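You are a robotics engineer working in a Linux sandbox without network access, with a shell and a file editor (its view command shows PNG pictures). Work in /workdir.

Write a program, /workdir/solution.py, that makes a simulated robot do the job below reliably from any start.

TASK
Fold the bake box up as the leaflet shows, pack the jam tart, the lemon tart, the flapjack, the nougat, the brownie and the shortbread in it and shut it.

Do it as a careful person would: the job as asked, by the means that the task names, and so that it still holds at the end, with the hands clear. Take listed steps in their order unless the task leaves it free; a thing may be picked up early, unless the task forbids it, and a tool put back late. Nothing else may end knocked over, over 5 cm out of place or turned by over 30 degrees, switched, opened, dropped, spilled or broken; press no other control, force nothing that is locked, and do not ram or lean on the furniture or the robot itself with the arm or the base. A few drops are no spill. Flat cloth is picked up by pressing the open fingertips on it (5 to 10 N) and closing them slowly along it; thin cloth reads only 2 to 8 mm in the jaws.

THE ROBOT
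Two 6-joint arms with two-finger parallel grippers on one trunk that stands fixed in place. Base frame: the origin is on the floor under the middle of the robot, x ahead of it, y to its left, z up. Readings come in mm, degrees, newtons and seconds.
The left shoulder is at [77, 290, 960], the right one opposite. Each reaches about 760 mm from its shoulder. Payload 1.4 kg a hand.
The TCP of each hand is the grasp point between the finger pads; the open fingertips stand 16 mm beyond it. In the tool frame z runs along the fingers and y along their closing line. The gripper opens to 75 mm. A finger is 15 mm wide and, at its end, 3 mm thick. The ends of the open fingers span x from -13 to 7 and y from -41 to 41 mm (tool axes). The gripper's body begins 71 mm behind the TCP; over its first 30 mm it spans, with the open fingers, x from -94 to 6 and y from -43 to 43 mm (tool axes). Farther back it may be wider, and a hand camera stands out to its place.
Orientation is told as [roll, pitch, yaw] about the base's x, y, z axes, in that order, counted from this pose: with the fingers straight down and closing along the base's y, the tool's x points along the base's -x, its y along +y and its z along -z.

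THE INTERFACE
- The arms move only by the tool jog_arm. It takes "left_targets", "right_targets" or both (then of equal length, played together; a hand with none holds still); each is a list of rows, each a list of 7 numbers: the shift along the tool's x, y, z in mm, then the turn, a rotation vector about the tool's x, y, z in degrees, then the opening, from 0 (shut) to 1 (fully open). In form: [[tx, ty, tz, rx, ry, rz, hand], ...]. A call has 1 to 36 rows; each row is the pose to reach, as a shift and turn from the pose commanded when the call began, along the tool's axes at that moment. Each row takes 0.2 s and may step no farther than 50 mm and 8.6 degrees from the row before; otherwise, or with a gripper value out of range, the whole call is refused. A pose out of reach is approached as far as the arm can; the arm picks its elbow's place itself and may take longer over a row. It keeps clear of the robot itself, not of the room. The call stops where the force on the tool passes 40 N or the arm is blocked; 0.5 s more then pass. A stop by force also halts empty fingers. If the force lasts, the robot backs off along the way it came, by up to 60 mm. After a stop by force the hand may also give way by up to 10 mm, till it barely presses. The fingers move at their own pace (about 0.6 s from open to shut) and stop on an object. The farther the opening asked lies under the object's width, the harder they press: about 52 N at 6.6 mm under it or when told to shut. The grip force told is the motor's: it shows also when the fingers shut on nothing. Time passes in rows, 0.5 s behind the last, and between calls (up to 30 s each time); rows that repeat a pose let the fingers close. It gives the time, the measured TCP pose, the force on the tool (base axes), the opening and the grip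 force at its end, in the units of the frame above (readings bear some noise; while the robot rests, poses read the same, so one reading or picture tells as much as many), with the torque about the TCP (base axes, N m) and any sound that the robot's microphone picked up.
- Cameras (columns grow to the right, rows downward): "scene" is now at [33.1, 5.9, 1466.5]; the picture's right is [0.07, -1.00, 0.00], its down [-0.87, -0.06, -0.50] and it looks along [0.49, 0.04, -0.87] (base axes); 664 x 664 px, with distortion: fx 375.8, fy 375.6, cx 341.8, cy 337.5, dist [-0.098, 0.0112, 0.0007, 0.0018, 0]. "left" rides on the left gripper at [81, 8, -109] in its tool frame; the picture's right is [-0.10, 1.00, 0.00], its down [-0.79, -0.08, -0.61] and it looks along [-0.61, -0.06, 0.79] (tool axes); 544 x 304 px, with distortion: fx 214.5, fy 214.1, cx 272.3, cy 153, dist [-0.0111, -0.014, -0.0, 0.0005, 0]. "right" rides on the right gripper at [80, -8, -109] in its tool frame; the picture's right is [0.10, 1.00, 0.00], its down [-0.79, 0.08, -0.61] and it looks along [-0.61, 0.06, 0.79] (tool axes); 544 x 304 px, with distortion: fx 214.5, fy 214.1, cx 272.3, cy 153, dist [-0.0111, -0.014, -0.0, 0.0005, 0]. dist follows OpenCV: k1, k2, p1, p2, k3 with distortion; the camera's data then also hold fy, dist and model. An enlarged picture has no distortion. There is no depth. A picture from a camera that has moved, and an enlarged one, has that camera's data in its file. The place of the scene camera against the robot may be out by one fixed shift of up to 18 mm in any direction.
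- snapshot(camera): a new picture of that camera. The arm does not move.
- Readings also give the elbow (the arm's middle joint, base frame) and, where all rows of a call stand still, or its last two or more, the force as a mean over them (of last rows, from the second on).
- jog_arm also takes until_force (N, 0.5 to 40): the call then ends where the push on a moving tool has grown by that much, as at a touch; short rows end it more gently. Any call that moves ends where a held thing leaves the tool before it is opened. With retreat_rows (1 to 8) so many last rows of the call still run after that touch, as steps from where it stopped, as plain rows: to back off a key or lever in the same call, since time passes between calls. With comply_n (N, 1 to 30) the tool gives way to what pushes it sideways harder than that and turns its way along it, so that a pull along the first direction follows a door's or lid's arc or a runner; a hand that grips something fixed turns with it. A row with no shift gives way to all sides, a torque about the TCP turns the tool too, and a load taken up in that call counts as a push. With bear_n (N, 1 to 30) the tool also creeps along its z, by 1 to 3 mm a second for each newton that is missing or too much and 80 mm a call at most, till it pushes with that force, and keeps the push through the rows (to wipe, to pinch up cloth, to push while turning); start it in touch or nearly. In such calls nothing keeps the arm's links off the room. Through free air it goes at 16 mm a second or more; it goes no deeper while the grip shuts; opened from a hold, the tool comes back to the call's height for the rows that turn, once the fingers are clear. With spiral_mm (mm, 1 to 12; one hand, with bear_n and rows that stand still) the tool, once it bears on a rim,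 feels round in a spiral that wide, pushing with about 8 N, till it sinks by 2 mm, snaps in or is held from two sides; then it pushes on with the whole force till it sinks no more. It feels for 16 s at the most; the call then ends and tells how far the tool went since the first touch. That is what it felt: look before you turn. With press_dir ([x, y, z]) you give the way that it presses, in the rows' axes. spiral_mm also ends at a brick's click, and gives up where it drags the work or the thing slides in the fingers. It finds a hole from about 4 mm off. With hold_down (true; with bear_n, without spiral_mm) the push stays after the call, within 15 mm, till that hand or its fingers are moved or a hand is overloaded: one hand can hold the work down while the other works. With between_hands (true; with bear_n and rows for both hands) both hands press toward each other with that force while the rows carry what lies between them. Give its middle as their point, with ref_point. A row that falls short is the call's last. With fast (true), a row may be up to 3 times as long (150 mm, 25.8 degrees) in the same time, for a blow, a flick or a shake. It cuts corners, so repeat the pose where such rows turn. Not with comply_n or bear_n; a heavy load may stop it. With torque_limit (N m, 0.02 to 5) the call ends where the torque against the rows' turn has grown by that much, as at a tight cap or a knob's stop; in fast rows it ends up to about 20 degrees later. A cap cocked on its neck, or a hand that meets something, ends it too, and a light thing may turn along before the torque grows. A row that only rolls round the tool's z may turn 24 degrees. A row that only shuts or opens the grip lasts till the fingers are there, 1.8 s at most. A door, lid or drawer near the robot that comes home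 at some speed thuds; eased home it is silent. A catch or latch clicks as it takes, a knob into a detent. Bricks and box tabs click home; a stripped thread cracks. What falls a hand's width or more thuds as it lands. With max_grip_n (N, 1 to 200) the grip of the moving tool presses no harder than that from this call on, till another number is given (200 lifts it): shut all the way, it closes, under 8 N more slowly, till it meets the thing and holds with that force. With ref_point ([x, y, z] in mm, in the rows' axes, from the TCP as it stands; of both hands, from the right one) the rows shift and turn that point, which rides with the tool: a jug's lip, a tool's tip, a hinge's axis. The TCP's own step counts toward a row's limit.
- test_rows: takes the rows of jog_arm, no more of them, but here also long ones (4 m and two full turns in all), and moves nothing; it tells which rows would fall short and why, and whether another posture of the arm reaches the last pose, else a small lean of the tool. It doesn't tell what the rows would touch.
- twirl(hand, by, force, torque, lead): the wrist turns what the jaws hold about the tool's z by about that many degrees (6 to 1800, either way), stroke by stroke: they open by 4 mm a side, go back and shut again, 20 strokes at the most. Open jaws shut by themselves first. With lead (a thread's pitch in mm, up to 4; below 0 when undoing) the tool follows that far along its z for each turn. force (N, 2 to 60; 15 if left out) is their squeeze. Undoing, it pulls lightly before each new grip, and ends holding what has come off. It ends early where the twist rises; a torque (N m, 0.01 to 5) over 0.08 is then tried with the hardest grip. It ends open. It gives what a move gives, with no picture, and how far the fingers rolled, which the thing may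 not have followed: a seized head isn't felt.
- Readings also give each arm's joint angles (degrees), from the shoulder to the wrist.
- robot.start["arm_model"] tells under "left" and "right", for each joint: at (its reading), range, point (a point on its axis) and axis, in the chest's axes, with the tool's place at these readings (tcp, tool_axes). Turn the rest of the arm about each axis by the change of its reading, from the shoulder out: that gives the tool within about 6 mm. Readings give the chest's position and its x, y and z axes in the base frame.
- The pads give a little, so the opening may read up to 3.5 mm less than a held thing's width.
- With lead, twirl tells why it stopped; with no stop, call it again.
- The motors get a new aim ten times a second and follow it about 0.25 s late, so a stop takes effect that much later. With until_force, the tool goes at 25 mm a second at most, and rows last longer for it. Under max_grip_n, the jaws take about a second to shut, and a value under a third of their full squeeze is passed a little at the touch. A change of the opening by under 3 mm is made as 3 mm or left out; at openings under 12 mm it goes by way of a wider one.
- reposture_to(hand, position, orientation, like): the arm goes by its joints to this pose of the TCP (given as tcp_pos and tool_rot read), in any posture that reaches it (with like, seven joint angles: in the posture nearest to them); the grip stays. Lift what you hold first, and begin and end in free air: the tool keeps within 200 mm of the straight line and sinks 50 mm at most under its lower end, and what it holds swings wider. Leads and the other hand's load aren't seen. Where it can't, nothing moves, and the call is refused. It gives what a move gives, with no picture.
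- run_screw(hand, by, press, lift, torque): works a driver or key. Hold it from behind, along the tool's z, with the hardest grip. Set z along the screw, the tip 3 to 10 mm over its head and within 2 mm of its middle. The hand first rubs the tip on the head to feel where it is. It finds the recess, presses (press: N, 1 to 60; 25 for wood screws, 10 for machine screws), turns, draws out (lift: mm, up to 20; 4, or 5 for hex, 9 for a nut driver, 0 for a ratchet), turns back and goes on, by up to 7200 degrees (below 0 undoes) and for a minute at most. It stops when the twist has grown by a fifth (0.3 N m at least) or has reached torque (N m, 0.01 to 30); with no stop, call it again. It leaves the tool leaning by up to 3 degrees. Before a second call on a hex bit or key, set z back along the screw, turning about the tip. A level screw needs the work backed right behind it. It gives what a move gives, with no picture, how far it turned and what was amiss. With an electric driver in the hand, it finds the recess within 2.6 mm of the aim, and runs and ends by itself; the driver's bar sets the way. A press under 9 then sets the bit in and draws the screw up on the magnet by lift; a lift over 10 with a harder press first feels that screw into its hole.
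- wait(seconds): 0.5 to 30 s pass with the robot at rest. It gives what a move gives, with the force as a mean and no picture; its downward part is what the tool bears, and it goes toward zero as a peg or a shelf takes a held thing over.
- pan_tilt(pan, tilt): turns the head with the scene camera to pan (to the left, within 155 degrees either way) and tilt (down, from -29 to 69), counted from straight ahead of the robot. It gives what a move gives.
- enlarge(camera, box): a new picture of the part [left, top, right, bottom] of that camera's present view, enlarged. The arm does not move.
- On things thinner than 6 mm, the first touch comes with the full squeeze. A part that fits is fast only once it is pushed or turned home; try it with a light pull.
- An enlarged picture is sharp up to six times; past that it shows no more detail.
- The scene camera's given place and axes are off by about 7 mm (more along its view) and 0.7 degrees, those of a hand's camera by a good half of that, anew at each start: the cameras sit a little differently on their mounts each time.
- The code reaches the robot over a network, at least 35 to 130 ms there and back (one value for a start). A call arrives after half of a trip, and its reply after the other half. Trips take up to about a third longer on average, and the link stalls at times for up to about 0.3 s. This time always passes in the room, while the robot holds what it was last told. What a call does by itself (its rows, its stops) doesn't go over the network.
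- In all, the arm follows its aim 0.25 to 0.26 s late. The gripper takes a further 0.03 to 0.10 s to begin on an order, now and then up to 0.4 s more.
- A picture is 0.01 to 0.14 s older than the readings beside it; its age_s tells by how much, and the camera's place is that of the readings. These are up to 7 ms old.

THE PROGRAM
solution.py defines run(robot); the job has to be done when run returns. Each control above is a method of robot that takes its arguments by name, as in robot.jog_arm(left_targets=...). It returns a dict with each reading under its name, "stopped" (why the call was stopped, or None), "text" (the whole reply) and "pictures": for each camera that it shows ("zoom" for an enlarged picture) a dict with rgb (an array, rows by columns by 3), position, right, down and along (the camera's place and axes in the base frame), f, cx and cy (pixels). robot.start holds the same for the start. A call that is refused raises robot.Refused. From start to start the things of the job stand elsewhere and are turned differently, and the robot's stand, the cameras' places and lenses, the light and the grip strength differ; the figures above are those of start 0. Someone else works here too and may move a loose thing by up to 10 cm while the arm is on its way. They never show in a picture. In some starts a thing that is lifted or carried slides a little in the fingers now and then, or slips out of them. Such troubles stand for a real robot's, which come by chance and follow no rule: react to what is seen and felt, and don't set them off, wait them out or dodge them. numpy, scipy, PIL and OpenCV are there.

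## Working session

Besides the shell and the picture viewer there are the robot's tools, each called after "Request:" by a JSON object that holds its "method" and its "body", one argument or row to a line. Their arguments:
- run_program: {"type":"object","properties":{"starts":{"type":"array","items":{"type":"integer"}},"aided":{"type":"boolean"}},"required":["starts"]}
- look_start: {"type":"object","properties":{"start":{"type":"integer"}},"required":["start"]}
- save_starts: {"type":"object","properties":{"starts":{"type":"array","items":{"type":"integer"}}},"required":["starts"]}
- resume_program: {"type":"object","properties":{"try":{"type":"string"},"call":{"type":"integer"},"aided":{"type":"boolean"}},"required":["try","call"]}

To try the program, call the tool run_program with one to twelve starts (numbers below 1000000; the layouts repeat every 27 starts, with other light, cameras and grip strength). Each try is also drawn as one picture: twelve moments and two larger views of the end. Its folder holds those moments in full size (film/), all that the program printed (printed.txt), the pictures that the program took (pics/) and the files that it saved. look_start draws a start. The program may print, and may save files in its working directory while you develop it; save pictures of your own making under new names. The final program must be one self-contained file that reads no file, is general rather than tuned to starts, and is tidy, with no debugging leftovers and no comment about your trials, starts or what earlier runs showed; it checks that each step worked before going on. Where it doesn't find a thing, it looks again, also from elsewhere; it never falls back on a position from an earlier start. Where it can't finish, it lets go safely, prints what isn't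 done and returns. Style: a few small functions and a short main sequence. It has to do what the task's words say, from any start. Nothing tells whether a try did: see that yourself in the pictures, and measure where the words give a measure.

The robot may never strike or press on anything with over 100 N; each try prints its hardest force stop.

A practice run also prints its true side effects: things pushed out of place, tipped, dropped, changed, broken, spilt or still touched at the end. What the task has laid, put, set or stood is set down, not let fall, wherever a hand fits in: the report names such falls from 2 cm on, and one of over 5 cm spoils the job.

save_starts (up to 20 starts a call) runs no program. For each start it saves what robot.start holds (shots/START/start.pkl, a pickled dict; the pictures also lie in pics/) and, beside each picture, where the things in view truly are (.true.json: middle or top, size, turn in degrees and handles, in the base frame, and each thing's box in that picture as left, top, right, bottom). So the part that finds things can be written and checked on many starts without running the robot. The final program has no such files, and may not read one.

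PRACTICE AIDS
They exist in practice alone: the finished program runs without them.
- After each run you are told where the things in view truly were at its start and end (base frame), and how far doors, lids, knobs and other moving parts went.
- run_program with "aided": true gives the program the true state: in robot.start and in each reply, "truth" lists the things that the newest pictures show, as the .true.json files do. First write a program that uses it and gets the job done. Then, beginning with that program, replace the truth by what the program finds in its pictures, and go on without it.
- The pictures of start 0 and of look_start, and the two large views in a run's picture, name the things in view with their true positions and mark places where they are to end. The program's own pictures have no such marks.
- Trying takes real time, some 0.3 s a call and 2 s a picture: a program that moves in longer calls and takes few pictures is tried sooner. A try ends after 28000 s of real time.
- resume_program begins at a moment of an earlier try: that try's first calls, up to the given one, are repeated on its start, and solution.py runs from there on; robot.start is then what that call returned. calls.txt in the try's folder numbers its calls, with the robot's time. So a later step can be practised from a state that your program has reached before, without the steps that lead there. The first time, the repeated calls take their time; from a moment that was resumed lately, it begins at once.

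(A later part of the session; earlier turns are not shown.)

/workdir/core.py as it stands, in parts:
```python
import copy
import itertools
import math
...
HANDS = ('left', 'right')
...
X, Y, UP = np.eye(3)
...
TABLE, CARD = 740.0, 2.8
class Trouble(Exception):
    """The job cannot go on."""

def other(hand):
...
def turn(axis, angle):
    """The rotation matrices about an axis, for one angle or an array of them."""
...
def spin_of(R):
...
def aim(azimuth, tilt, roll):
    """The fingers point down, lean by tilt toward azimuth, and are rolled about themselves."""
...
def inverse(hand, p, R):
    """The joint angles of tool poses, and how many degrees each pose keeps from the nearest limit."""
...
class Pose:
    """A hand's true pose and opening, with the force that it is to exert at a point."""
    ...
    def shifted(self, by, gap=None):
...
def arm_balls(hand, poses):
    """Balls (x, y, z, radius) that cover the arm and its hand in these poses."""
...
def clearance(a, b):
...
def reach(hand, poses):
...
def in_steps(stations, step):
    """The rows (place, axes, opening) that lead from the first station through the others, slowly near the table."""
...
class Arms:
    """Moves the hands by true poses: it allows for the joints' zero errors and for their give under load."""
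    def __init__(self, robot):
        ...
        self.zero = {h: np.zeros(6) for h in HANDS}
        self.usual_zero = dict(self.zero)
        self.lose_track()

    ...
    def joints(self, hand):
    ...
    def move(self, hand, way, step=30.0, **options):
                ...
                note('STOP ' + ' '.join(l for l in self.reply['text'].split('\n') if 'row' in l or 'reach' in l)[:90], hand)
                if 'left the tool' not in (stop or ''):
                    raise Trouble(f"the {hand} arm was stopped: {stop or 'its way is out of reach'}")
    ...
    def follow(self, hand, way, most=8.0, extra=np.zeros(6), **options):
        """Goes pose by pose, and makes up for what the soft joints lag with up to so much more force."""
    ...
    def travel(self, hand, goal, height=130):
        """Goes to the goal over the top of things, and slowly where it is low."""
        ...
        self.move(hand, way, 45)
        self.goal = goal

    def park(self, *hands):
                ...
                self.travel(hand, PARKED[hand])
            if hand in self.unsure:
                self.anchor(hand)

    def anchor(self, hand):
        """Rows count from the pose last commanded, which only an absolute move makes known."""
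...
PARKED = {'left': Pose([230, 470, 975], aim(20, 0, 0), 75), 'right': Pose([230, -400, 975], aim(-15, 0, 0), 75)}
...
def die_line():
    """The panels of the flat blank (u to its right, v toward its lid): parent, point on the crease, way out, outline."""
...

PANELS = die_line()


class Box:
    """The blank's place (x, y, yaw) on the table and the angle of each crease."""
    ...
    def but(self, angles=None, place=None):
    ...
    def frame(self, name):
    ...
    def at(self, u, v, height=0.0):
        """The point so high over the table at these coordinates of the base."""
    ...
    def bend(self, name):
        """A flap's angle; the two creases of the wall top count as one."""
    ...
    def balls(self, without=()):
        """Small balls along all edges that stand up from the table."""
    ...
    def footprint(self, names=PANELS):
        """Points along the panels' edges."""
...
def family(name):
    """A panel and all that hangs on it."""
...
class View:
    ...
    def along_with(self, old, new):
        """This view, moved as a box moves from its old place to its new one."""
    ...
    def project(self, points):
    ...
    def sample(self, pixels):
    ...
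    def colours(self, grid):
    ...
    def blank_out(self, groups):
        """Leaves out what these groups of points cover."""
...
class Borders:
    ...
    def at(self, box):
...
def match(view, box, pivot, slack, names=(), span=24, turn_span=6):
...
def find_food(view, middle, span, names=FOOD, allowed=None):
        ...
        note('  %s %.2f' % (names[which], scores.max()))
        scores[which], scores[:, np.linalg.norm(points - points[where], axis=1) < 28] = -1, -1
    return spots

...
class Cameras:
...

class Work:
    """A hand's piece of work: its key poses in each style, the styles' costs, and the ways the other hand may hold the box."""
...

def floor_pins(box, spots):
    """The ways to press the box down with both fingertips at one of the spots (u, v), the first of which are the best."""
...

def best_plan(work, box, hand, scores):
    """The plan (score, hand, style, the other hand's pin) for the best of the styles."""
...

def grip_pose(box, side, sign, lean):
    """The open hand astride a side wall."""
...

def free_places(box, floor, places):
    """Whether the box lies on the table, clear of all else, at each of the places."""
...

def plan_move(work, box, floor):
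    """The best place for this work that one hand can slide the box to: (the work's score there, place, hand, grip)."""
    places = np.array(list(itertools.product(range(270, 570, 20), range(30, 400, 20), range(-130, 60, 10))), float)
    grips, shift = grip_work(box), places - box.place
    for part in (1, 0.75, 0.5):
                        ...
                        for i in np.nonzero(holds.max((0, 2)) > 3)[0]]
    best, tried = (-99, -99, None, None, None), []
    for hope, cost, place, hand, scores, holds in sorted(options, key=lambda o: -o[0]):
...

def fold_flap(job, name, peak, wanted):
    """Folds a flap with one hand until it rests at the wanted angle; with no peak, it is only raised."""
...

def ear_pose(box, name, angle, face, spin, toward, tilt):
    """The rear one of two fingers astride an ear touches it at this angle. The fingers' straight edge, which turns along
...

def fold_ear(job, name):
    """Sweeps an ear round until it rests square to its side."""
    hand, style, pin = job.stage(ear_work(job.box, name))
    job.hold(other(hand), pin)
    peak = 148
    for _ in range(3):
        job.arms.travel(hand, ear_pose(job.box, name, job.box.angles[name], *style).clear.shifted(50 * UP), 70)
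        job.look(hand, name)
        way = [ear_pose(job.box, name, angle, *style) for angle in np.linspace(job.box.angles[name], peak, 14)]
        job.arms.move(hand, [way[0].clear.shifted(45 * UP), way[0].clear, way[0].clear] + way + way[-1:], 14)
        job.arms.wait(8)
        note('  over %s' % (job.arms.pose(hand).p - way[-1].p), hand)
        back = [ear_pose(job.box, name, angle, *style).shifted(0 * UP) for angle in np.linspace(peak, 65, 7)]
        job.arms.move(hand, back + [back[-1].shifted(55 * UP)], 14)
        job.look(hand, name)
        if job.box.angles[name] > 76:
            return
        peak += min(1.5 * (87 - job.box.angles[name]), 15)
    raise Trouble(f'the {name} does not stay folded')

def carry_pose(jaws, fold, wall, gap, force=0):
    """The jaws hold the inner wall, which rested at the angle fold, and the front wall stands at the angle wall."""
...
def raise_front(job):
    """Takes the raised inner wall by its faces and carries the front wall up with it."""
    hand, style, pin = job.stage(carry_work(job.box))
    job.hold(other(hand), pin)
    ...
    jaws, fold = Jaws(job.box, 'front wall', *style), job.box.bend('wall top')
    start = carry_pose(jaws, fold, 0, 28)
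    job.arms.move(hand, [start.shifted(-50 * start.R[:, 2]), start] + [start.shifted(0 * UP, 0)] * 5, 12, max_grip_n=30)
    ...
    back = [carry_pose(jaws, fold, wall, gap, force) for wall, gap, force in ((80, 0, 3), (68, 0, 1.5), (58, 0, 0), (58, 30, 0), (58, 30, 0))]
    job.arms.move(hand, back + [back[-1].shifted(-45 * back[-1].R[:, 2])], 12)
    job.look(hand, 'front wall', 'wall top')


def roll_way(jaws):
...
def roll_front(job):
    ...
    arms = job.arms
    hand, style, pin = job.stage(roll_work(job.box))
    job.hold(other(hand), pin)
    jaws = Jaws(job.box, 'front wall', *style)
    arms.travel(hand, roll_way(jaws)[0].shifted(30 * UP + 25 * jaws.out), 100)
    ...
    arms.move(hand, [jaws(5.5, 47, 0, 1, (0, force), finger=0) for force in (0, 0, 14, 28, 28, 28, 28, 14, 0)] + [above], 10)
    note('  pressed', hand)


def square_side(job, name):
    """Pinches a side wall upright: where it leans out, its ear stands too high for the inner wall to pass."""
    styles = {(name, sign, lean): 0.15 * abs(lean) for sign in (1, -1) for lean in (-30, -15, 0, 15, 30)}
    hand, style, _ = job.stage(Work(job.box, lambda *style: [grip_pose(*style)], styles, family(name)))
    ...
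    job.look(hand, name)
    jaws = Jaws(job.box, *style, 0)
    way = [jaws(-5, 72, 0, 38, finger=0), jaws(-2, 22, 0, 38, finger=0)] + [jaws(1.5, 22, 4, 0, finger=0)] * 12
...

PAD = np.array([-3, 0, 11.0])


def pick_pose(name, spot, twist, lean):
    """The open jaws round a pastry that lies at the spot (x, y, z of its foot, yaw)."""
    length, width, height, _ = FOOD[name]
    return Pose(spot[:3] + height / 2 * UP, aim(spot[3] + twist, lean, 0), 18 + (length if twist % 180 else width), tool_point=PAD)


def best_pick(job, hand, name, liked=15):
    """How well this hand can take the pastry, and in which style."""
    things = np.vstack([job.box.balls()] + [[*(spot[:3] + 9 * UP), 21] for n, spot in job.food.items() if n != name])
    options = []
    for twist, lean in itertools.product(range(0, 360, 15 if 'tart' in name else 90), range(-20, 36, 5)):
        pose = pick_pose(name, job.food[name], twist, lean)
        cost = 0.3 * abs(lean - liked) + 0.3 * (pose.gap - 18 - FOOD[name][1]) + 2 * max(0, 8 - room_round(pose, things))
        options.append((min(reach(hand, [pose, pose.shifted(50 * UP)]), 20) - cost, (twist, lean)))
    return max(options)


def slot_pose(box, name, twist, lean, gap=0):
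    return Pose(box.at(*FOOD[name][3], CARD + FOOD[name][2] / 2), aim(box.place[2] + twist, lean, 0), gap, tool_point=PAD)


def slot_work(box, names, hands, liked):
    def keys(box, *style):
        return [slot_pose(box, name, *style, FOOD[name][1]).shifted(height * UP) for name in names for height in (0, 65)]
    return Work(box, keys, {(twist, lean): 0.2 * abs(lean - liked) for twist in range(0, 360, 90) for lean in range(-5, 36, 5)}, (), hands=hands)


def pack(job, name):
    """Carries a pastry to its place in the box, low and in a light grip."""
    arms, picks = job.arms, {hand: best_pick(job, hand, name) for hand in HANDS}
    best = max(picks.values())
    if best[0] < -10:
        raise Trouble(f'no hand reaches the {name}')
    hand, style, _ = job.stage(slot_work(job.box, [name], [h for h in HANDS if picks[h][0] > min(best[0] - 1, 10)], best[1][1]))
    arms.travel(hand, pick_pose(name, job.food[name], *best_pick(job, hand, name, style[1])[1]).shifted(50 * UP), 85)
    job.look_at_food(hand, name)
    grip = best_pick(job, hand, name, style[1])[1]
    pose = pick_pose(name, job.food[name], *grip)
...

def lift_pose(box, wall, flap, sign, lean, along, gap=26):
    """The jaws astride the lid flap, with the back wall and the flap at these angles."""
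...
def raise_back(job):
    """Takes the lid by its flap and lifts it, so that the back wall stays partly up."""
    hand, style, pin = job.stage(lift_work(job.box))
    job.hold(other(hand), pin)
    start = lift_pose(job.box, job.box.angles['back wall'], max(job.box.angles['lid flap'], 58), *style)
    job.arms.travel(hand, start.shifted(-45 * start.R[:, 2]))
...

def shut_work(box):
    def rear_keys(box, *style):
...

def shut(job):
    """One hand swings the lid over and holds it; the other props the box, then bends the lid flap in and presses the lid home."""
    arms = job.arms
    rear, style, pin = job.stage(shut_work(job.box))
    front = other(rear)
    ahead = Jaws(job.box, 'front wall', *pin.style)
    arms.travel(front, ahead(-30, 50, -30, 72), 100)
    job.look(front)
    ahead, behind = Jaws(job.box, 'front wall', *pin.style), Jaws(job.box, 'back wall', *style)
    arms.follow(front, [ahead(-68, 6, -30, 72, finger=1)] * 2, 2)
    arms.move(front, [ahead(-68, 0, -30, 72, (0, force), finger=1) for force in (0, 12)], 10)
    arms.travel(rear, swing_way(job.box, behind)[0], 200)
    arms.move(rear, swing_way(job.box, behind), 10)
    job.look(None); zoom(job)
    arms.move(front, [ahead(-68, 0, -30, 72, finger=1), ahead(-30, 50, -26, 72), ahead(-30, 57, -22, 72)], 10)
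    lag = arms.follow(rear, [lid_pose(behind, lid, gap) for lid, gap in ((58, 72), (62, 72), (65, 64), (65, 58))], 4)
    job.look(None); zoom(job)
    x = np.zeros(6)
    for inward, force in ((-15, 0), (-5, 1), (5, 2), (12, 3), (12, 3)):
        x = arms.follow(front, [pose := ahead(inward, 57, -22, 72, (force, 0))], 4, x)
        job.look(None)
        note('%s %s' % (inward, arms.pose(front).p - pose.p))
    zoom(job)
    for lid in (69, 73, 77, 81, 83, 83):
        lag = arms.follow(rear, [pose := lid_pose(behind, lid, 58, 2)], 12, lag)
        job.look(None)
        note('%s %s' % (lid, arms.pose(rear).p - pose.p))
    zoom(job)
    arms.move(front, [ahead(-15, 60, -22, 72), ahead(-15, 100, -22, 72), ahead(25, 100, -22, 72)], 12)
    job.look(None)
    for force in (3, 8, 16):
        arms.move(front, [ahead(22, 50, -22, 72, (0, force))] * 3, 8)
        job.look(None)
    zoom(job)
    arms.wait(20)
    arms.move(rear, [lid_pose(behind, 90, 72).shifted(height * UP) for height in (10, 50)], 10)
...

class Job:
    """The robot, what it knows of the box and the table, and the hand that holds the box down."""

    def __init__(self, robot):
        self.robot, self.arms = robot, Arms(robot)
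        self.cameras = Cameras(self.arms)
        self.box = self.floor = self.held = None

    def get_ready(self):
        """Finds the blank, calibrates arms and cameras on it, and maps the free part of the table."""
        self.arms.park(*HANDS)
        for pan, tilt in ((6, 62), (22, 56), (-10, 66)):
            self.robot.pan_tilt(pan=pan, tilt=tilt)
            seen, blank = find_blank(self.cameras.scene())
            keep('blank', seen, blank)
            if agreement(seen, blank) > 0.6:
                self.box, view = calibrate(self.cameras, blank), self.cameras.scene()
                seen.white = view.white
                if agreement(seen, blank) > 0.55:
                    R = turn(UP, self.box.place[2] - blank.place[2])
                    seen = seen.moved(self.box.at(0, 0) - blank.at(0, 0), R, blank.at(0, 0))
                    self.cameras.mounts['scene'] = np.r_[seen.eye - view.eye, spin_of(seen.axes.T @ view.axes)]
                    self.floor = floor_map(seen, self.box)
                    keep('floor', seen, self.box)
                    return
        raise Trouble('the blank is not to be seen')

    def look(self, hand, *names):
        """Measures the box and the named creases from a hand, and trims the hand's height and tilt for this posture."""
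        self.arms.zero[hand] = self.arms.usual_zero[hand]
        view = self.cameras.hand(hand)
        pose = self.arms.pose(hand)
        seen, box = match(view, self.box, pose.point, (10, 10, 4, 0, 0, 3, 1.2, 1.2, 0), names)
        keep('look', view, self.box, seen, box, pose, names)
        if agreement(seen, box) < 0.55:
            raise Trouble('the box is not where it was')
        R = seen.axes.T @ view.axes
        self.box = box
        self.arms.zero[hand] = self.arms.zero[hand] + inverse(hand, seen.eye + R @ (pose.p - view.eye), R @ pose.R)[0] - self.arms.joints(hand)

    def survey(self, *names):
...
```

```bash
cd /workdir && rm -rf my/src_v3 && cp -r src my/src_v3 && python3 - <<'E'
import re
def sub(f,a,b,n=1):
    s=open(f).read(); assert a in s,(f,a); open(f,'w').write(s.replace(a,b) if n==0 else s.replace(a,b,n))
def between(f,a,b,new):
    s=open(f).read(); i=s.index(a); j=s.index(b,i) if b else len(s); open(f,'w').write(s[:i]+new+s[j:])
f='src/c_seefood.py'
sub(f,"        scores[which], scores[:, np.linalg.norm(points - points[where], axis=1) < 28] = -1, -1\n",
"""        away = np.linalg.norm(points - points[where], axis=1)
        scores[which], scores[:, away < 28] = -1, -1
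        scores[:, away < 190] *= 1.1
""")
f='src/a_arm.py'
sub(f,"        self.goal = goal\n","")
sub(f,"        self.usual_zero = dict(self.zero)\n","        self.usual_zero, self.laden = dict(self.zero), False\n")
sub(f,"if 'left the tool' not in (stop or ''):","if self.laden or 'left the tool' not in (stop or ''):")
sub(f,'"""The job cannot go on."""','"""A step cannot go on."""')
f='src/b_box.py'
sub(f,"PANELS = die_line()\n","PANELS = die_line()\nSIDES, EARS, WINGS = ([name for name in PANELS if name.endswith(kind)] for kind in ('side', 'ear', 'wing'))\n")
f='src/d_plan.py'
between(f,"def floor_pins","def best_plan",'''def pin_pose(box, spot, yaw, tilt):
    """Both fingertips press the box down at the spot (u, v)."""
    return Pose(box.at(*spot, CARD), aim(box.place[2] + yaw, tilt, 0), 70, -17 * UP)


def pin_work(box, spots):
    """The ways to pin the box at one of the spots, the first of which are the best."""
    styles = {(spot, yaw, tilt): 0.3 * rank + 0.12 * abs(tilt) for rank, spot in enumerate(spots) for yaw in range(0, 360, 30)
              for tilt in (0, 15, 30, 42, -20) if abs(spot[0]) + 35 * abs(np.sin(np.radians(yaw))) < 80}
    return Work(box, lambda *style: [pin_pose(*style)], styles, ())


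def best_pin(hand, box, pins, busy):
    """How well this hand can hold the box while it keeps clear of the busy arm, and in which style."""
    scores, best = pins.scores(hand, box.place[None])[0], (-99, None)
    for i in np.argsort(-scores):
        if scores[i] <= max(best[0], -5):
            break
        room = clearance(arm_balls(hand, pins.keys(box, *pins.styles[i])), busy)
        best = max(best, (min(scores[i], (room - 15) / 1.5 - pins.costs[i]), pins.styles[i]), key=lambda b: b[0])
    return best


''')
between(f,"def grip_pose","def plan_move",'''def grip_work(box, sides):
    """The ways to take one of these side walls between the fingers."""
    def keys(box, side, sign, lean):
        astride = Jaws(box, side, sign, lean, 0)(-2 - 0.35 * (90 - box.angles[side]), 22, 0, 38, finger=0)
        return [astride, astride.shifted(0 * UP, 1.6)]
    styles = {(side, sign, lean): 0.15 * abs(lean) for side in sides for sign in (1, -1) for lean in (-30, -15, 0, 15, 30)}
    return Work(box, keys, styles, [name for side in sides for name in family(side)])


def slide_work(box):
    """The box is slid by a side wall, or under the fingertips while none stands."""
    sides = [side for side in SIDES if box.angles[side] > 70]
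    return grip_work(box, sides) if sides else pin_work(box, [(0, 0), (-40, 0), (40, 0), (0, 100), (0, 190)])


def free_places(box, table, places):
    """Whether the box lies on the table, clear of all else, at each of the places."""
    points = box.but(place=(0, 0, 0)).footprint()
    return table.free((turn(UP, places[:, 2])[:, None] @ points[..., None])[..., 0][..., :2] + places[:, None, :2]).min(1) > 0


''')
sub(f,"def plan_move(work, box, floor):","def plan_move(work, box, table):")
sub(f,"grips, shift = grip_work(box), places","grips, shift = slide_work(box), places")
sub(f,"free_places(box, floor,","free_places(box, table,")
sub(f,"best, tried = (-99, -99, None, None, None), []","best, tried = (-999, -999, None, None, None), []")
f='src/e_fold.py'
sub(f,"floor_pins","pin_work",0)
between(f,"def fold_flap","def ear_pose",'''def fold_flap(job, name, wanted):
    """Folds a flap with one hand until it rests at the wanted angle."""
    arms, length, locked = job.arms, FLAPS[name], 36 if wanted > 60 else 90
    hand, style = job.stage(flap_work(job.box, name), name)
    for stroke in range(10):
        jaws = Jaws(job.box, name, *style)
        above = jaws(22, 56, -2.5, 75)
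        lookout = within_reach(hand, above, 50 * jaws.out + 30 * above.R[:, 0] * [1, 1, 0])
        arms.travel(hand, lookout, 0 if stroke else 130)
        job.look(hand, name)
        rest, jaws = job.box.bend(name), Jaws(job.box, name, *style)
        if rest >= wanted:
            return
        nip = rest < locked
        depth = min(69 - length * np.cos(np.radians(rest)), 30 if nip else 1.27 * length)
        arms.move(hand, [jaws(depth, height, -2.5, 75) for height in (56, 22, 7, -1, -1)]
                  + [jaws(depth, CARD, -2.5, 75, (0, PRESS if nip else 18), share=0.3 * nip)] * 2, 12)
        if nip:
            nip_stroke(arms, hand, jaws, depth, length, rest, 26 if rest < 8 else 36)
        elif not overfold(arms, hand, jaws, depth, length, 146, 34):
            locked = min(rest + 4, 55)
    raise Trouble(f'the {name} does not stay up')


''')
between(f,"def fold_ear","def carry_pose",'''def fold_ear(job, name):
    """Sweeps an ear round until it rests square to its side."""
    hand, style = job.stage(ear_work(job.box, name), name)
    job.arms.travel(hand, ear_pose(job.box, name, max(job.box.angles[name], 0), *style).clear.shifted(55 * UP), 80)
    job.look(hand, name)
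    for peak in (148, 156, 164):
        if job.box.angles[name] > 76:
            return
        way = [ear_pose(job.box, name, angle, *style) for angle in np.linspace(job.box.angles[name], peak, 14)]
        job.arms.move(hand, [way[0].clear.shifted(50 * UP), way[0].clear, way[0].clear] + way + way[-1:], 14)
        job.arms.wait(8)
        back = [ear_pose(job.box, name, angle, *style).shifted(0 * UP) for angle in np.linspace(peak, 65, 7)]
        job.arms.move(hand, back + [back[-1].shifted(55 * UP)], 14)
        job.look(hand, name)
    job.expect(name, 76)


''')
between(f,"    hand, style, pin = job.stage(carry_work","    start = carry_pose(jaws, fold","""    hand, style = job.stage(carry_work(job.box), 'front wall', 'wall top')
    start = carry_pose(Jaws(job.box, 'front wall', *style), job.box.bend('wall top'), 0, 28)
    job.arms.travel(hand, start.shifted(-50 * start.R[:, 2] + 10 * UP), 100)
    job.look(hand, 'front wall', 'wall top')
    if job.box.angles['front wall'] > 28:
        return
    jaws, fold = Jaws(job.box, 'front wall', *style), job.box.bend('wall top')
""")
sub(f,"""[back[-1].shifted(-45 * back[-1].R[:, 2])], 12)
    job.look(hand, 'front wall', 'wall top')
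""","""[back[-1].shifted(-45 * back[-1].R[:, 2])], 12)
    job.look(hand, 'front wall', 'wall top')
    job.expect('front wall', 28)
""")
sub(f,"""    hand, style, pin = job.stage(roll_work(job.box))
    job.hold(other(hand), pin)
""","""    hand, style = job.stage(roll_work(job.box), 'front wall', 'wall top')
""")
sub(f,"""    note('  pressed', hand)
""","""    job.box = job.box.but({name: 90 for name in family('front wall') + SIDES + EARS[::2]})
    job.look(hand, 'front wall', 'wall top')
    job.expect('front wall', 80)
    job.expect('wall top', 160)
""")
between(f,"    styles = {(name, sign, lean)","    jaws = Jaws(job.box, *style, 0)","""    hand, style = job.stage(grip_work(job.box, [name]), name)
    job.arms.travel(hand, Jaws(job.box, *style, 0)(-5, 72, 0, 38, finger=0))
    job.look(hand, name)
""")
f='src/d_plan.py'
sub(f,"class Work:",'''def within_reach(hand, pose, shift):
    """The pose, moved by as much of the shift as the hand can follow."""
    return max((pose.shifted(share * shift) for share in (1, 0.75, 0.5, 0.25, 0)), key=lambda moved: min(reach(hand, [moved]), 5))


class Work:''')
f='src/f_pack.py'
sub(f,"floor_pins","pin_work",0)
between(f,"PAD = ","def lift_pose",'''PAD = np.array([-3, 0, 11.0])


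def pick_pose(name, spot, twist, lean):
    """The open jaws round a pastry that lies at the spot."""
    length, width, height = FOOD[name][:3]
    return Pose(spot[:3] + height / 2 * UP, aim(spot[3] + twist, lean, 0), 20 + (length if twist % 180 else width), tool_point=PAD)


def best_pick(job, hand, name, liked=15, facing=None):
    """How well this hand can take the pastry, and in which style."""
    things = np.vstack([job.box.balls()] + [[*(spot[:3] + 9 * UP), 21] for n, spot in job.food.items() if n != name])
    options = []
    for twist, lean in itertools.product(range(0, 360, 15 if 'tart' in name else 90), range(-20, 46, 5)):
        pose = pick_pose(name, job.food[name], twist, lean)
        cost = 0.3 * abs(lean - liked) + 0.3 * (pose.gap - 20 - FOOD[name].width) + 2 * max(0, 6 - room_round(pose, things))
        cost += 0 if facing is None else 0.2 * np.linalg.norm(spin_of(facing.T @ pose.R))
        options.append((min(reach(hand, [pose, pose.shifted(50 * UP)]), 20) - cost, (twist, lean)))
    return max(options)


def in_box(box, spot):
    """A spot's coordinates (u, v) on the box's base, or None where it lies outside."""
    R, t = box.frame('base')
    place = ((spot[:3] - t) @ R)[:2]
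    return place if np.all(np.abs(place) < [88, 74]) else None


def free_slot(job, name):
    """The pastry's own slot, or the nearest free place where another pastry has come to lie on it."""
    taken = [place for spot in job.food.values() if (place := in_box(job.box, spot)) is not None]
    places = np.array([FOOD[name].slot, *itertools.product(range(-54, 55, 6), range(-36, 37, 6))])
    room = cdist(places, taken + [(999, 999)]).min(1)
    return places[np.argmax(np.minimum(room, 43) - 0.03 * np.linalg.norm(places - places[0], axis=1))]


def slot_pose(box, name, slot, twist, lean, gap=0):
    return Pose(box.at(*slot, CARD + FOOD[name].height / 2), aim(box.place[2] + twist, lean, 0), gap, tool_point=PAD)


def slot_work(box, name, slot, hands, liked):
    def keys(box, *style):
        return [slot_pose(box, name, slot, *style, FOOD[name].width + 8).shifted(height * UP) for height in (0, 62)]
    styles = {(twist, lean): 0.2 * abs(lean - liked) for twist in range(0, 360, 90) for lean in range(-5, 41, 5)}
    return Work(box, keys, styles, (), hands=hands)


def pick_up(job, hand, name, lean):
    """Looks at a pastry from above, feels for what it stands on and takes it in a light grip. Gives the pose and its lean."""
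    arms = job.arms
    above = pick_pose(name, job.food[name], *best_pick(job, hand, name, lean)[1]).shifted(50 * UP, 75)
    arms.travel(hand, above)
    job.look_at_food(hand, name)
    twist, lean = best_pick(job, hand, name, lean, above.R)[1]
    pose = pick_pose(name, job.food[name], twist, lean)
    lag = arms.follow(hand, [pose.shifted(35 * UP), pose.shifted(20 * UP)], 3)
    arms.follow(hand, [pose.shifted(-11 * UP)], 3, lag)
    pose = pose.shifted(np.clip(arms.pose(hand).p[2] - pose.p[2] + 3.5, -7, 7) * UP)
    note('  felt %.1f' % (pose.p - pick_pose(name, job.food[name], twist, lean).p)[2])
    arms.follow(hand, [pose, pose.shifted(0 * UP, 0)], 3, lag, max_grip_n=4)
    arms.wait(2)
    note('  took %s %s %s' % (name, twist, lean), hand)
    if not 12 < arms.gap(hand) < pose.gap - 12:
        raise Trouble(f'the {name} is not in the fingers')
    return pose.shifted(0 * UP, 0), lean


def set_down(arms, hand, pose):
    arms.follow(hand, [pose.shifted(55 * UP), pose.shifted(25 * UP), pose], 3)
    note('  put', hand)
    arms.laden, loose = False, pose.shifted(0 * UP, arms.gap(hand) + 9)
    arms.move(hand, [loose] * 4 + [loose.shifted(60 * UP)], 10)


def pack(job, name):
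    """Carries a pastry to its place in the box, just over the walls."""
    job.find_food(name)
    if in_box(job.box, job.food[name]) is not None:
        return
    arms, slot, picks = job.arms, free_slot(job, name), {hand: best_pick(job, hand, name) for hand in HANDS}
    best, (_, lean) = max(picks.values())
    note('picks %s' % {h: round(p[0]) for h, p in picks.items()})
    if best < -15:
        raise Trouble(f'no hand reaches the {name}')
    hand, style = job.stage(slot_work(job.box, name, slot, [h for h in HANDS if picks[h][0] > min(best - 1, 10)], lean))
    taken, lean = pick_up(job, hand, name, style[1])
    arms.laden = True
    try:
        arms.travel(hand, slot_pose(job.box, name, slot, *style).shifted(60 * UP), 66)
        job.look(hand)
        set_down(arms, hand, slot_pose(job.box, name, slot, *style).shifted(0.2 * abs(lean - style[1]) * UP))
    except Trouble:
        arms.wait(2)
        if arms.laden and arms.gap(hand) > 12:
            arms.travel(hand, taken.shifted(55 * UP), 66)
            set_down(arms, hand, taken)
        raise
    finally:
        arms.laden = False


''')
sub(f,"""    hand, style, pin = job.stage(lift_work(job.box))
    job.hold(other(hand), pin)
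""","""    hand, style = job.stage(lift_work(job.box), 'back wall')
""")
s=open(f).read(); open(f,'w').write(s+"    job.expect('back wall', 12)\n")
f='src/g_shut.py'
between(f,"def shut(job)",None,'''def shut(job):
    """One hand swings the lid over and holds it; the other props the box, then bends the lid flap in and presses the lid home."""
    arms = job.arms
    rear, style, front_style = job.plan(shut_work(job.box), 'back wall', 'lid')
    front = other(rear)
    arms.travel(front, Jaws(job.box, 'front wall', *front_style)(-30, 70, -30, 72), 100)
    job.look(front, 'back wall', 'lid')
    ahead = Jaws(job.box, 'front wall', *front_style)
    arms.travel(rear, lid_pose(Jaws(job.box, 'back wall', *style), 5).shifted(lid_height(job.box) * UP), 200)
    job.look(rear)
    behind = Jaws(job.box, 'back wall', *style)
    arms.follow(front, [ahead(-80, 16, -30, 72, finger=1), ahead(-68, 10, -30, 72, finger=1)], 2)
    arms.move(front, [ahead(-68, 0, -30, 72, (0, force), finger=1) for force in (0, 12)], 10)
    arms.travel(rear, swing_way(job.box, behind)[0], 180 + lid_height(job.box))
    arms.move(rear, swing_way(job.box, behind), 10)
    zoom(job, 'swung')
    arms.move(front, [ahead(-68, 0, -30, 72, finger=1), ahead(-30, 50, -26, 72), ahead(-30, 57, -22, 72)], 10)
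    lag = arms.follow(rear, [lid_pose(behind, lid, gap) for lid, gap in ((58, 72), (62, 72), (65, 64), (65, 58))], 4)
    zoom(job, 'held')
    arms.follow(front, [ahead(inward, 57, -22, 72, (force, 0)) for inward, force in ((-15, 0), (-5, 1), (5, 2), (12, 3), (12, 3))], 4)
    zoom(job, 'tucked')
    lag = arms.follow(rear, [lid_pose(behind, lid, 58, 2) for lid in (69, 73, 77, 81, 83, 83)], 12, lag)
    zoom(job, 'lowered')
    arms.move(front, [ahead(-15, 60, -22, 72), ahead(-15, 100, -22, 72), ahead(22, 100, -22, 72)], 12)
    zoom(job, 'out')
    arms.move(front, [ahead(22, 50, -22, 72, (0, force)) for force in (3, 3, 8, 8, 16, 16, 16)], 8)
    arms.wait(20)
    arms.move(rear, [lid_pose(behind, 90, 72).shifted(height * UP) for height in (10, 50)], 10)
    arms.move(front, [ahead(22, 50, -22, 72), ahead(22, 100, -22, 72)], 8)
    job.box = job.box.but({name: 90 for name in family('back wall') + EARS})
    job.survey('back wall', 'lid')
    zoom(job, 'end')
    job.expect('back wall', 80)
    job.expect('lid', 82)
''')
sub(f,"def shut_work",'''def lid_height(box):
    """How far the open lid stands up beyond the usual height of a hand's way."""
    return max(0, box.footprint()[:, 2].max() - TABLE - 115)


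def shut_work''')
f='src/h_job.py'
open(f,'w').write('''

class Job:
    """The robot, what it knows of the box, the table and the pastries, and the hand that holds the box down."""

    def __init__(self, robot):
        self.robot, self.arms = robot, Arms(robot)
        self.cameras = Cameras(self.arms)
        self.box = self.table = self.held = None
        self.food, self.creases_at_work = {}, ()

    def look(self, hand, *names):
        """Measures the box and the named creases from a hand, and trims the hand's height and tilt for this posture."""
        self.arms.zero[hand] = self.arms.usual_zero[hand]
        view = self.cameras.hand(hand)
        pose = self.arms.pose(hand)
        seen, box = match(view, self.box, pose.point, (10, 10, 4, 0, 0, 3, 1.2, 1.2, 0), names, 36, 8)
        keep('look', view, self.box, seen, box, pose, names)
        if agreement(seen, box) < 0.55:
            raise Trouble('the box is not where it was')
        R = seen.axes.T @ view.axes
        true_joints = inverse(hand, seen.eye + R @ (pose.p - view.eye), R @ pose.R)[0]
        self.box, self.arms.zero[hand] = box, self.arms.zero[hand] + true_joints - self.arms.joints(hand)

    def survey(self, *names):
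        """Finds the box and the named creases again from the head."""
        self.clear(*HANDS)
        box, slack = self.box, (20, 20, 6, 0, 0, 2, 0.1, 0.1, 0)
        for span, turn_span in ((132, 38), (18, 6)):
            view = self.cameras.scene(np.vstack([box.footprint() + span * way for way in (X, -X, Y, -Y)] + [box.at(0, 0, 200)]))
            seen, box = match(view, box, view.eye, slack, names, span, turn_span)
        keep('survey', view, self.box, seen, box, None, names)
        if agreement(seen, box) < 0.5:
            raise Trouble('the box is not to be seen')
        self.box = box

    def expect(self, name, least):
        if self.box.bend(name) < least:
            raise Trouble(f'the {name} does not stay folded')

    def find_food(self, name):
        """Finds the pastries from the head, this one at least."""
        self.clear(*HANDS)
        view = self.cameras.scene(level_grid((450, 0, TABLE), 400, 400).reshape(-1, 3))
        self.food = find_food(view, np.array([450, 0]), 450, allowed=self.table.on_top)
        keep('food', view, self.food, None)
        if name not in self.food:
            raise Trouble(f'the {name} is not to be seen')

    def look_at_food(self, hand, name):
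        view = self.cameras.hand(hand)
        found = find_food(view, self.food[name], 30, [name])
        keep('food', view, found, self.food[name])
        if not found:
            raise Trouble(f'the {name} is not where it was')
        shift = (found[name] - self.food[name]) * [1, 1, 0, 0]
        self.food = {n: spot + shift for n, spot in self.food.items()} | found

    def hold(self, hand, style):
        self.arms.travel(hand, pin_pose(self.box, *style).shifted(60 * UP))
        self.look(hand)
        pin = pin_pose(self.box, *style)
        self.held = hand, pin
        self.arms.move(hand, [pin.shifted(55 * UP), pin.shifted(0 * UP), pin], 12)

    def clear(self, *hands):
        """Takes these hands off the box and out of the way; the one that holds it goes last."""
        holder, pin = self.held or (None, None)
        self.arms.park(*(hand for hand in hands if hand != holder))
        if holder in hands:
            self.held = None
            self.arms.move(holder, [pin.shifted(0 * UP), pin.shifted(30 * UP)], 12)
            self.arms.park(holder)

    def slide(self, place, hand, style):
        """Takes hold of the box and slides it to the place."""
        keys = slide_work(self.box).keys
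        self.clear(other(hand))
        self.arms.travel(hand, keys(self.box, *style)[0].shifted(55 * UP))
        self.look(hand)
        way = [keys(self.box.but(place=on), *style) for on in np.linspace(self.box.place, place, 12)]
        first, last = way[0][0].shifted(0 * UP), way[-1][0].shifted(0 * UP)
        self.arms.move(hand, [first.shifted(50 * UP), first] + way[0][-1:] * 4, 14, max_grip_n=12)
        if self.arms.gap(hand) > way[0][-1].gap + 6:
            raise Trouble('the fingers do not close on the side wall')
        self.arms.move(hand, [poses[-1] for poses in way + way[-1:]], 12)
        note('  slid', hand)
        self.box = self.box.but(place=place)
        self.arms.move(hand, [last] * 3 + [last.shifted(55 * UP)], 14)
        self.look(hand)

    def plan(self, work, *creases):
        """A good plan for the work on these creases. Where that needs it, the box is slid to a better place first."""
        self.creases_at_work = creases
        if self.held:
            self.clear(*HANDS)
        plan = plan_here(work, self.box)
        for _ in range(3):
            score, *move = plan_move(work, self.box, self.table) if plan[0] < 15 else plan
            if score < plan[0] + 4:
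                break
            note('plan %.0f -> %.0f %s' % (plan[0], score, move))
            self.slide(*move)
            plan = plan_here(work, self.box)
        note('plan %.0f %s %s %s' % plan)
        if plan[0] < -3:
            raise Trouble('no hand reaches the box there')
        self.clear(*(HANDS if work.pins else [other(plan[1])]))
        return plan[1:]

    def stage(self, work, *creases):
        """Plans the work, and has the other hand pin the box where the work asks for that."""
        hand, style, pin = self.plan(work, *creases)
        if work.pins:
            self.hold(other(hand), pin)
        return hand, style

    def let_go(self):
        for hand in HANDS:
            self.arms.move(hand, [self.arms.pose(hand).shifted(0 * UP, min(75, self.arms.gap(hand) + 16))] * 3)
        self.clear(*HANDS)

    def do(self, step, *details):
        """Takes a step. After trouble the hands let go, the box is looked at afresh and the step is taken again."""
        for again in (False, True, True, True):
            try:
                if again:
                    self.let_go()
                    if self.box:
                        self.survey(*self.creases_at_work)
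                note('== %s %s' % (step.__name__, details))
                return step(self, *details)
            except (Trouble, self.robot.Refused) as trouble:
                reason = trouble
                note('TROUBLE %s' % trouble)
        raise Trouble(reason)


def get_ready(job):
    """Finds the blank, calibrates the arms and cameras on it, and maps the table."""
    job.arms.park(*HANDS)
    for pan, tilt in ((6, 62), (22, 56), (-10, 66)):
        job.robot.pan_tilt(pan=pan, tilt=tilt)
        view = job.cameras.scene()
        seen, blank = match(view, Box((430, 150, 0)), view.eye, (20, 20, 5, 0, 0, 15, 0.7, 0.7, 0), (), 264, 180)
        keep('blank', seen, blank)
        if agreement(seen, blank) > 0.7:
            break
    else:
        raise Trouble('the blank is not to be seen')
    box, errors = calibration(list(sightings(job.cameras, blank)), blank)
    seen.white = job.cameras.scene().white
    if agreement(seen, blank) < 0.6:
        raise Trouble('the blank has been moved')
    for hand, (zero, mount) in errors.items():
        job.arms.zero[hand], job.arms.usual_zero[hand], job.cameras.mounts[hand] = zero, zero, mount
    seen = seen.along_with(blank, box)
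    job.cameras.mounts['scene'] = np.r_[seen.eye - view.eye, spin_of(seen.axes.T @ view.axes)]
    job.box, job.table = box, TableMap(seen, box)


def easiest_first(job, work, names):
    names = list(names)
    while names:
        yield names.pop(np.argmax([plan_here(work(job.box, name), job.box)[0] for name in names]))


def steps(job):
    """The job's steps, in the leaflet's order."""
    yield get_ready,
    for side in easiest_first(job, flap_work, SIDES):
        yield fold_flap, side, 84
    for ear in easiest_first(job, ear_work, EARS):
        yield fold_ear, ear
    yield fold_flap, 'wall top', 36
    yield raise_front,
    for side in SIDES:
        yield square_side, side
    yield roll_front,
    for wing in easiest_first(job, flap_work, WINGS):
        yield fold_flap, wing, 86
    yield fold_flap, 'lid flap', 45
    yield raise_back,
    for pastry in FOOD:
        yield pack, pastry
    yield shut,


def run(robot):
    job = Job(robot)
    for step, *details in steps(job):
        try:
            job.do(step, *details)
        except Trouble as trouble:
            print('Not done from this step on:', step.__name__.replace('_', ' '), *details[:1], f'({trouble})')
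            with contextlib.suppress(Trouble, robot.Refused):
                job.let_go()
            return
''')
sub('src/a_arm.py',"import copy\n","import contextlib\nimport copy\n")
sub('src/a_arm.py',"""            if hand in self.unsure:
                self.anchor(hand)
""","""            if hand in self.unsure:
                self.anchor(hand)
            self.zero[hand] = self.usual_zero[hand]
""")
open('my/ed.py','w').write('''import os; os.chdir('/workdir')
def sub(f,a,b,n=1):
    s=open(f).read(); assert a in s,(f,a); open(f,'w').write(s.replace(a,b) if n==0 else s.replace(a,b,n))
def between(f,a,b,new):
    s=open(f).read(); i=s.index(a); j=s.index(b,i) if b else len(s); open(f,'w').write(s[:i]+new+s[j:])
A,B,C,CF,CV,D,E,F,G,H=['src/%s.py'%n for n in 'a_arm b_box c_see c_seefood c_view d_plan e_fold f_pack g_shut h_job'.split()]
''')
E
./mk.sh; python3 -c "
import core; print(core.EARS[::2])"
cat > my/dry.py <<'E'
import os; os.environ['OMP_NUM_THREADS']=os.environ['OPENBLAS_NUM_THREADS']='1'
from t8 import *
import core,sys
from multiprocessing import Pool
cv2.setNumThreads(1)
def table(s):
    f='/workdir/my/tab%d.pkl'%s
    if not os.path.exists(f):
        v=start(s); v.blank_out(BOARD); T=layout(s); b=Box((*T['bake box']['centre'][:2],T['bake box']['yaw'])); M=TableMap(v,b); g=M.grid
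        P=np.array([T[n]['centre'] for n in FOOD]); c=P.mean(0); ax=np.linalg.svd((P-c)[:,:2])[2]; q=(g-c)[...,:2]@ax.T
        col=v.colours(g); wood=(col[...,0]>150)&(col[...,0]>col[...,2]*1.2)&np.isfinite(v.sample(v.project(g)))
        rows=np.nonzero(opened(wood,9)[:,60:300].sum(1)>25)[0]; front=g[rows.min(),0,0]
        far=max(b.footprint()[:,0].max()+35,640)
        M.top=depth_in((g[...,0]>front)&(g[...,1]>-480)&(g[...,1]<720)); M.things=depth_in((np.abs(q)<[120,85]).all(-1)|((g[...,0]>far)&(g[...,1]>-50)&(g[...,1]<400)))
        M.front=front; pickle.dump(M,open(f,'wb'))
    return pickle.load(open(f,'rb'))
def one(s):
    log=[]; core.note=lambda t,h=None: log.append(t); core.keep=core.zoom=lambda *a:0
    T=layout(s)
    class Rb:
        class Refused(Exception): pass
    class FA(Arms):
        def __init__(a):
            a.P=dict(PARKED); a.zero={h:np.zeros(6) for h in HANDS}; a.usual_zero=dict(a.zero); a.unsure=set(); a.laden=False; a.told={h:(0,0,75) for h in HANDS}; a.t=0; a.trail=dict(a.zero)
            a.reply={h+'_force':0 for h in HANDS}; a.low=99; a.room=999; a.fake=None
        def read(a,h): return a.P[h].p,a.P[h].R
        def pose(a,h): return a.P[h].shifted(0*UP)
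        def gap(a,h): return a.fake or a.P[h].gap
        def wait(a,t): a.t+=t
        def move(a,h,way,step=30,**k):
            a.t+=.6+.2*len(in_steps([(x.p,x.R,x.gap) for x in [a.P[h]]+way],step))
            a.low=min(a.low,reach(h,way)); idle=arm_balls(other(h),[a.P[other(h)]]); a.room=min(a.room,clearance(arm_balls(h,way[::3]),idle))
            a.P[h]=way[-1]; a.told[h]=(0,0,way[-1].gap)
    job=Job.__new__(Job); job.robot=Rb; job.arms=A=FA(); job.held=None; job.table=table(s); job.box=Box((*T['bake box']['centre'][:2],T['bake box']['yaw']))
    job.food={n:np.array([*T[n]['centre'][:2],TRAY,T[n]['yaw']]) for n in FOOD}; inb=set()
    cnt={}
    def look(h,*names):
        for n in names:
            cnt[n]=cnt.get(n,0)+1
            if cnt[n]>1 and job.box.angles[n]==0 and n!='lid': job.box=job.box.but({n:{'wall top':45,'front wall':50,'lid flap':58,'back wall':22}.get(n,87)})
    job.look=look; job.survey=lambda *n:job.clear(*HANDS); job.look_at_food=lambda *a:0
    def ff(n):
        job.clear(*HANDS)
        for m in inb: job.food[m]=np.r_[job.box.at(*FOOD[m].slot),0]
    job.find_food=ff
    row=[]; t0=time.time(); slides=0
    for step,*d in steps(job):
        if step is get_ready: continue
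        log.clear(); A.low=99; A.room=999; A.fake={roll_front:9,pack:30}.get(step)
        sl=Job.slide
        def slide(*a):
            f,A.fake=A.fake,None; sl(job,*a); A.fake=f
        job.slide=slide
        tag=''.join(w[0] for w in d[0].split()).upper() if d else step.__name__
        try: step(job,*d); err=''
        except Trouble as e: err=' !!'+str(e)
        if step is pack: inb.add(d[0])
        n=sum('->' in l for l in log); slides+=n; pl=[l for l in log if l.startswith('plan') and '->' not in l]; sc=float(pl[-1].split()[1]) if pl else -99
        if VERB: print(tag,[l for l in log if l.startswith('p')],job.box.place,'low %.0f room %.0f'%(A.low,A.room),err)
        if sc<8 or A.low<2 or A.room<10 or err: row.append('%s%s(%.0f l%.0f r%.0f)%s'%(tag,'>'*n,sc,A.low,A.room,err))
        if err: row.append(str(job.box.place)); break
    return '%d f%d %ds cpu%d sl%d %s'%(s,job.table.front,A.t,time.time()-t0,slides,' '.join(row))
S=[int(a) for a in sys.argv[1:]] or range(27); VERB=len(S)==1
if __name__=='__main__':
    for r in (map(one,S) if VERB else Pool(2).imap(one,S)): print(r,flush=True)
E
cd my; time python3 dry.py 6 | cut -c1-260
```

```text
['left front ear', 'right front ear']Traceback (most recent call last):
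  File "<stdin>", line 151, in <module>
  File "<stdin>", line 3, in sub
AssertionError: ('src/f_pack.py', 'floor_pins')
Traceback (most recent call last):
  File "/workdir/my/dry.py", line 65, in <module>
    for r in (map(one,S) if VERB else Pool(2).imap(one,S)): print(r,flush=True)
              ^^^^^^^^^^^^^^^^^^^^^^^^^^^^^^^^^^^^^^^^^^^
  File "/workdir/my/dry.py", line 47, in one
    for step,*d in steps(job):
                   ^^^^^
NameError: name 'steps' is not defined

real	0m1.372s
user	0m1.229s
sys	0m0.144s
```

```bash
cd /workdir; wc -l src/*; grep -n "pin" src/f_pack.py | head; ls -t /tmp/bash_jobs.$UID/ | head -3; ls /tmp/bash_jobs.$UID/$(ls -t /tmp/bash_jobs.$UID/ | sed -n 2p); grep -n "pin_work\|floor_pins" src/*.py | cut -c1-120
```

```text
  287 src/a_arm.py
   89 src/b_box.py
  247 src/c_see.py
   60 src/c_seefood.py
  107 src/c_view.py
  137 src/d_plan.py
  220 src/e_fold.py
   54 src/f_pack.py
   99 src/g_shut.py
  102 src/h_job.py
 1402 total
184eec6d8f24
184eec6d8f24
src/d_plan.py:59:def pin_work(box, spots):
src/d_plan.py:103:    return grip_work(box, sides) if sides else pin_work(box, [(0, 0), (-40, 0), (40, 0), (0, 100), (0,
src/e_fold.py:106:    return Work(box, keys, styles, [name], pin_work(box, pins))
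src/e_fold.py:136:    return Work(box, keys, jaw_styles((-16, 0, 16)), family('front wall'), pin_work(box, [(u, v) for v
src/e_fold.py:177:    return Work(box, keys, jaw_styles((-16, 0, 16)), family('front wall'), pin_work(box, pins))
src/g_shut.py:12:    return Work(box, keys, jaw_styles((-35, 0, 35)), family('lid'), floor_pins(box, [(u, v) for v in (5
```

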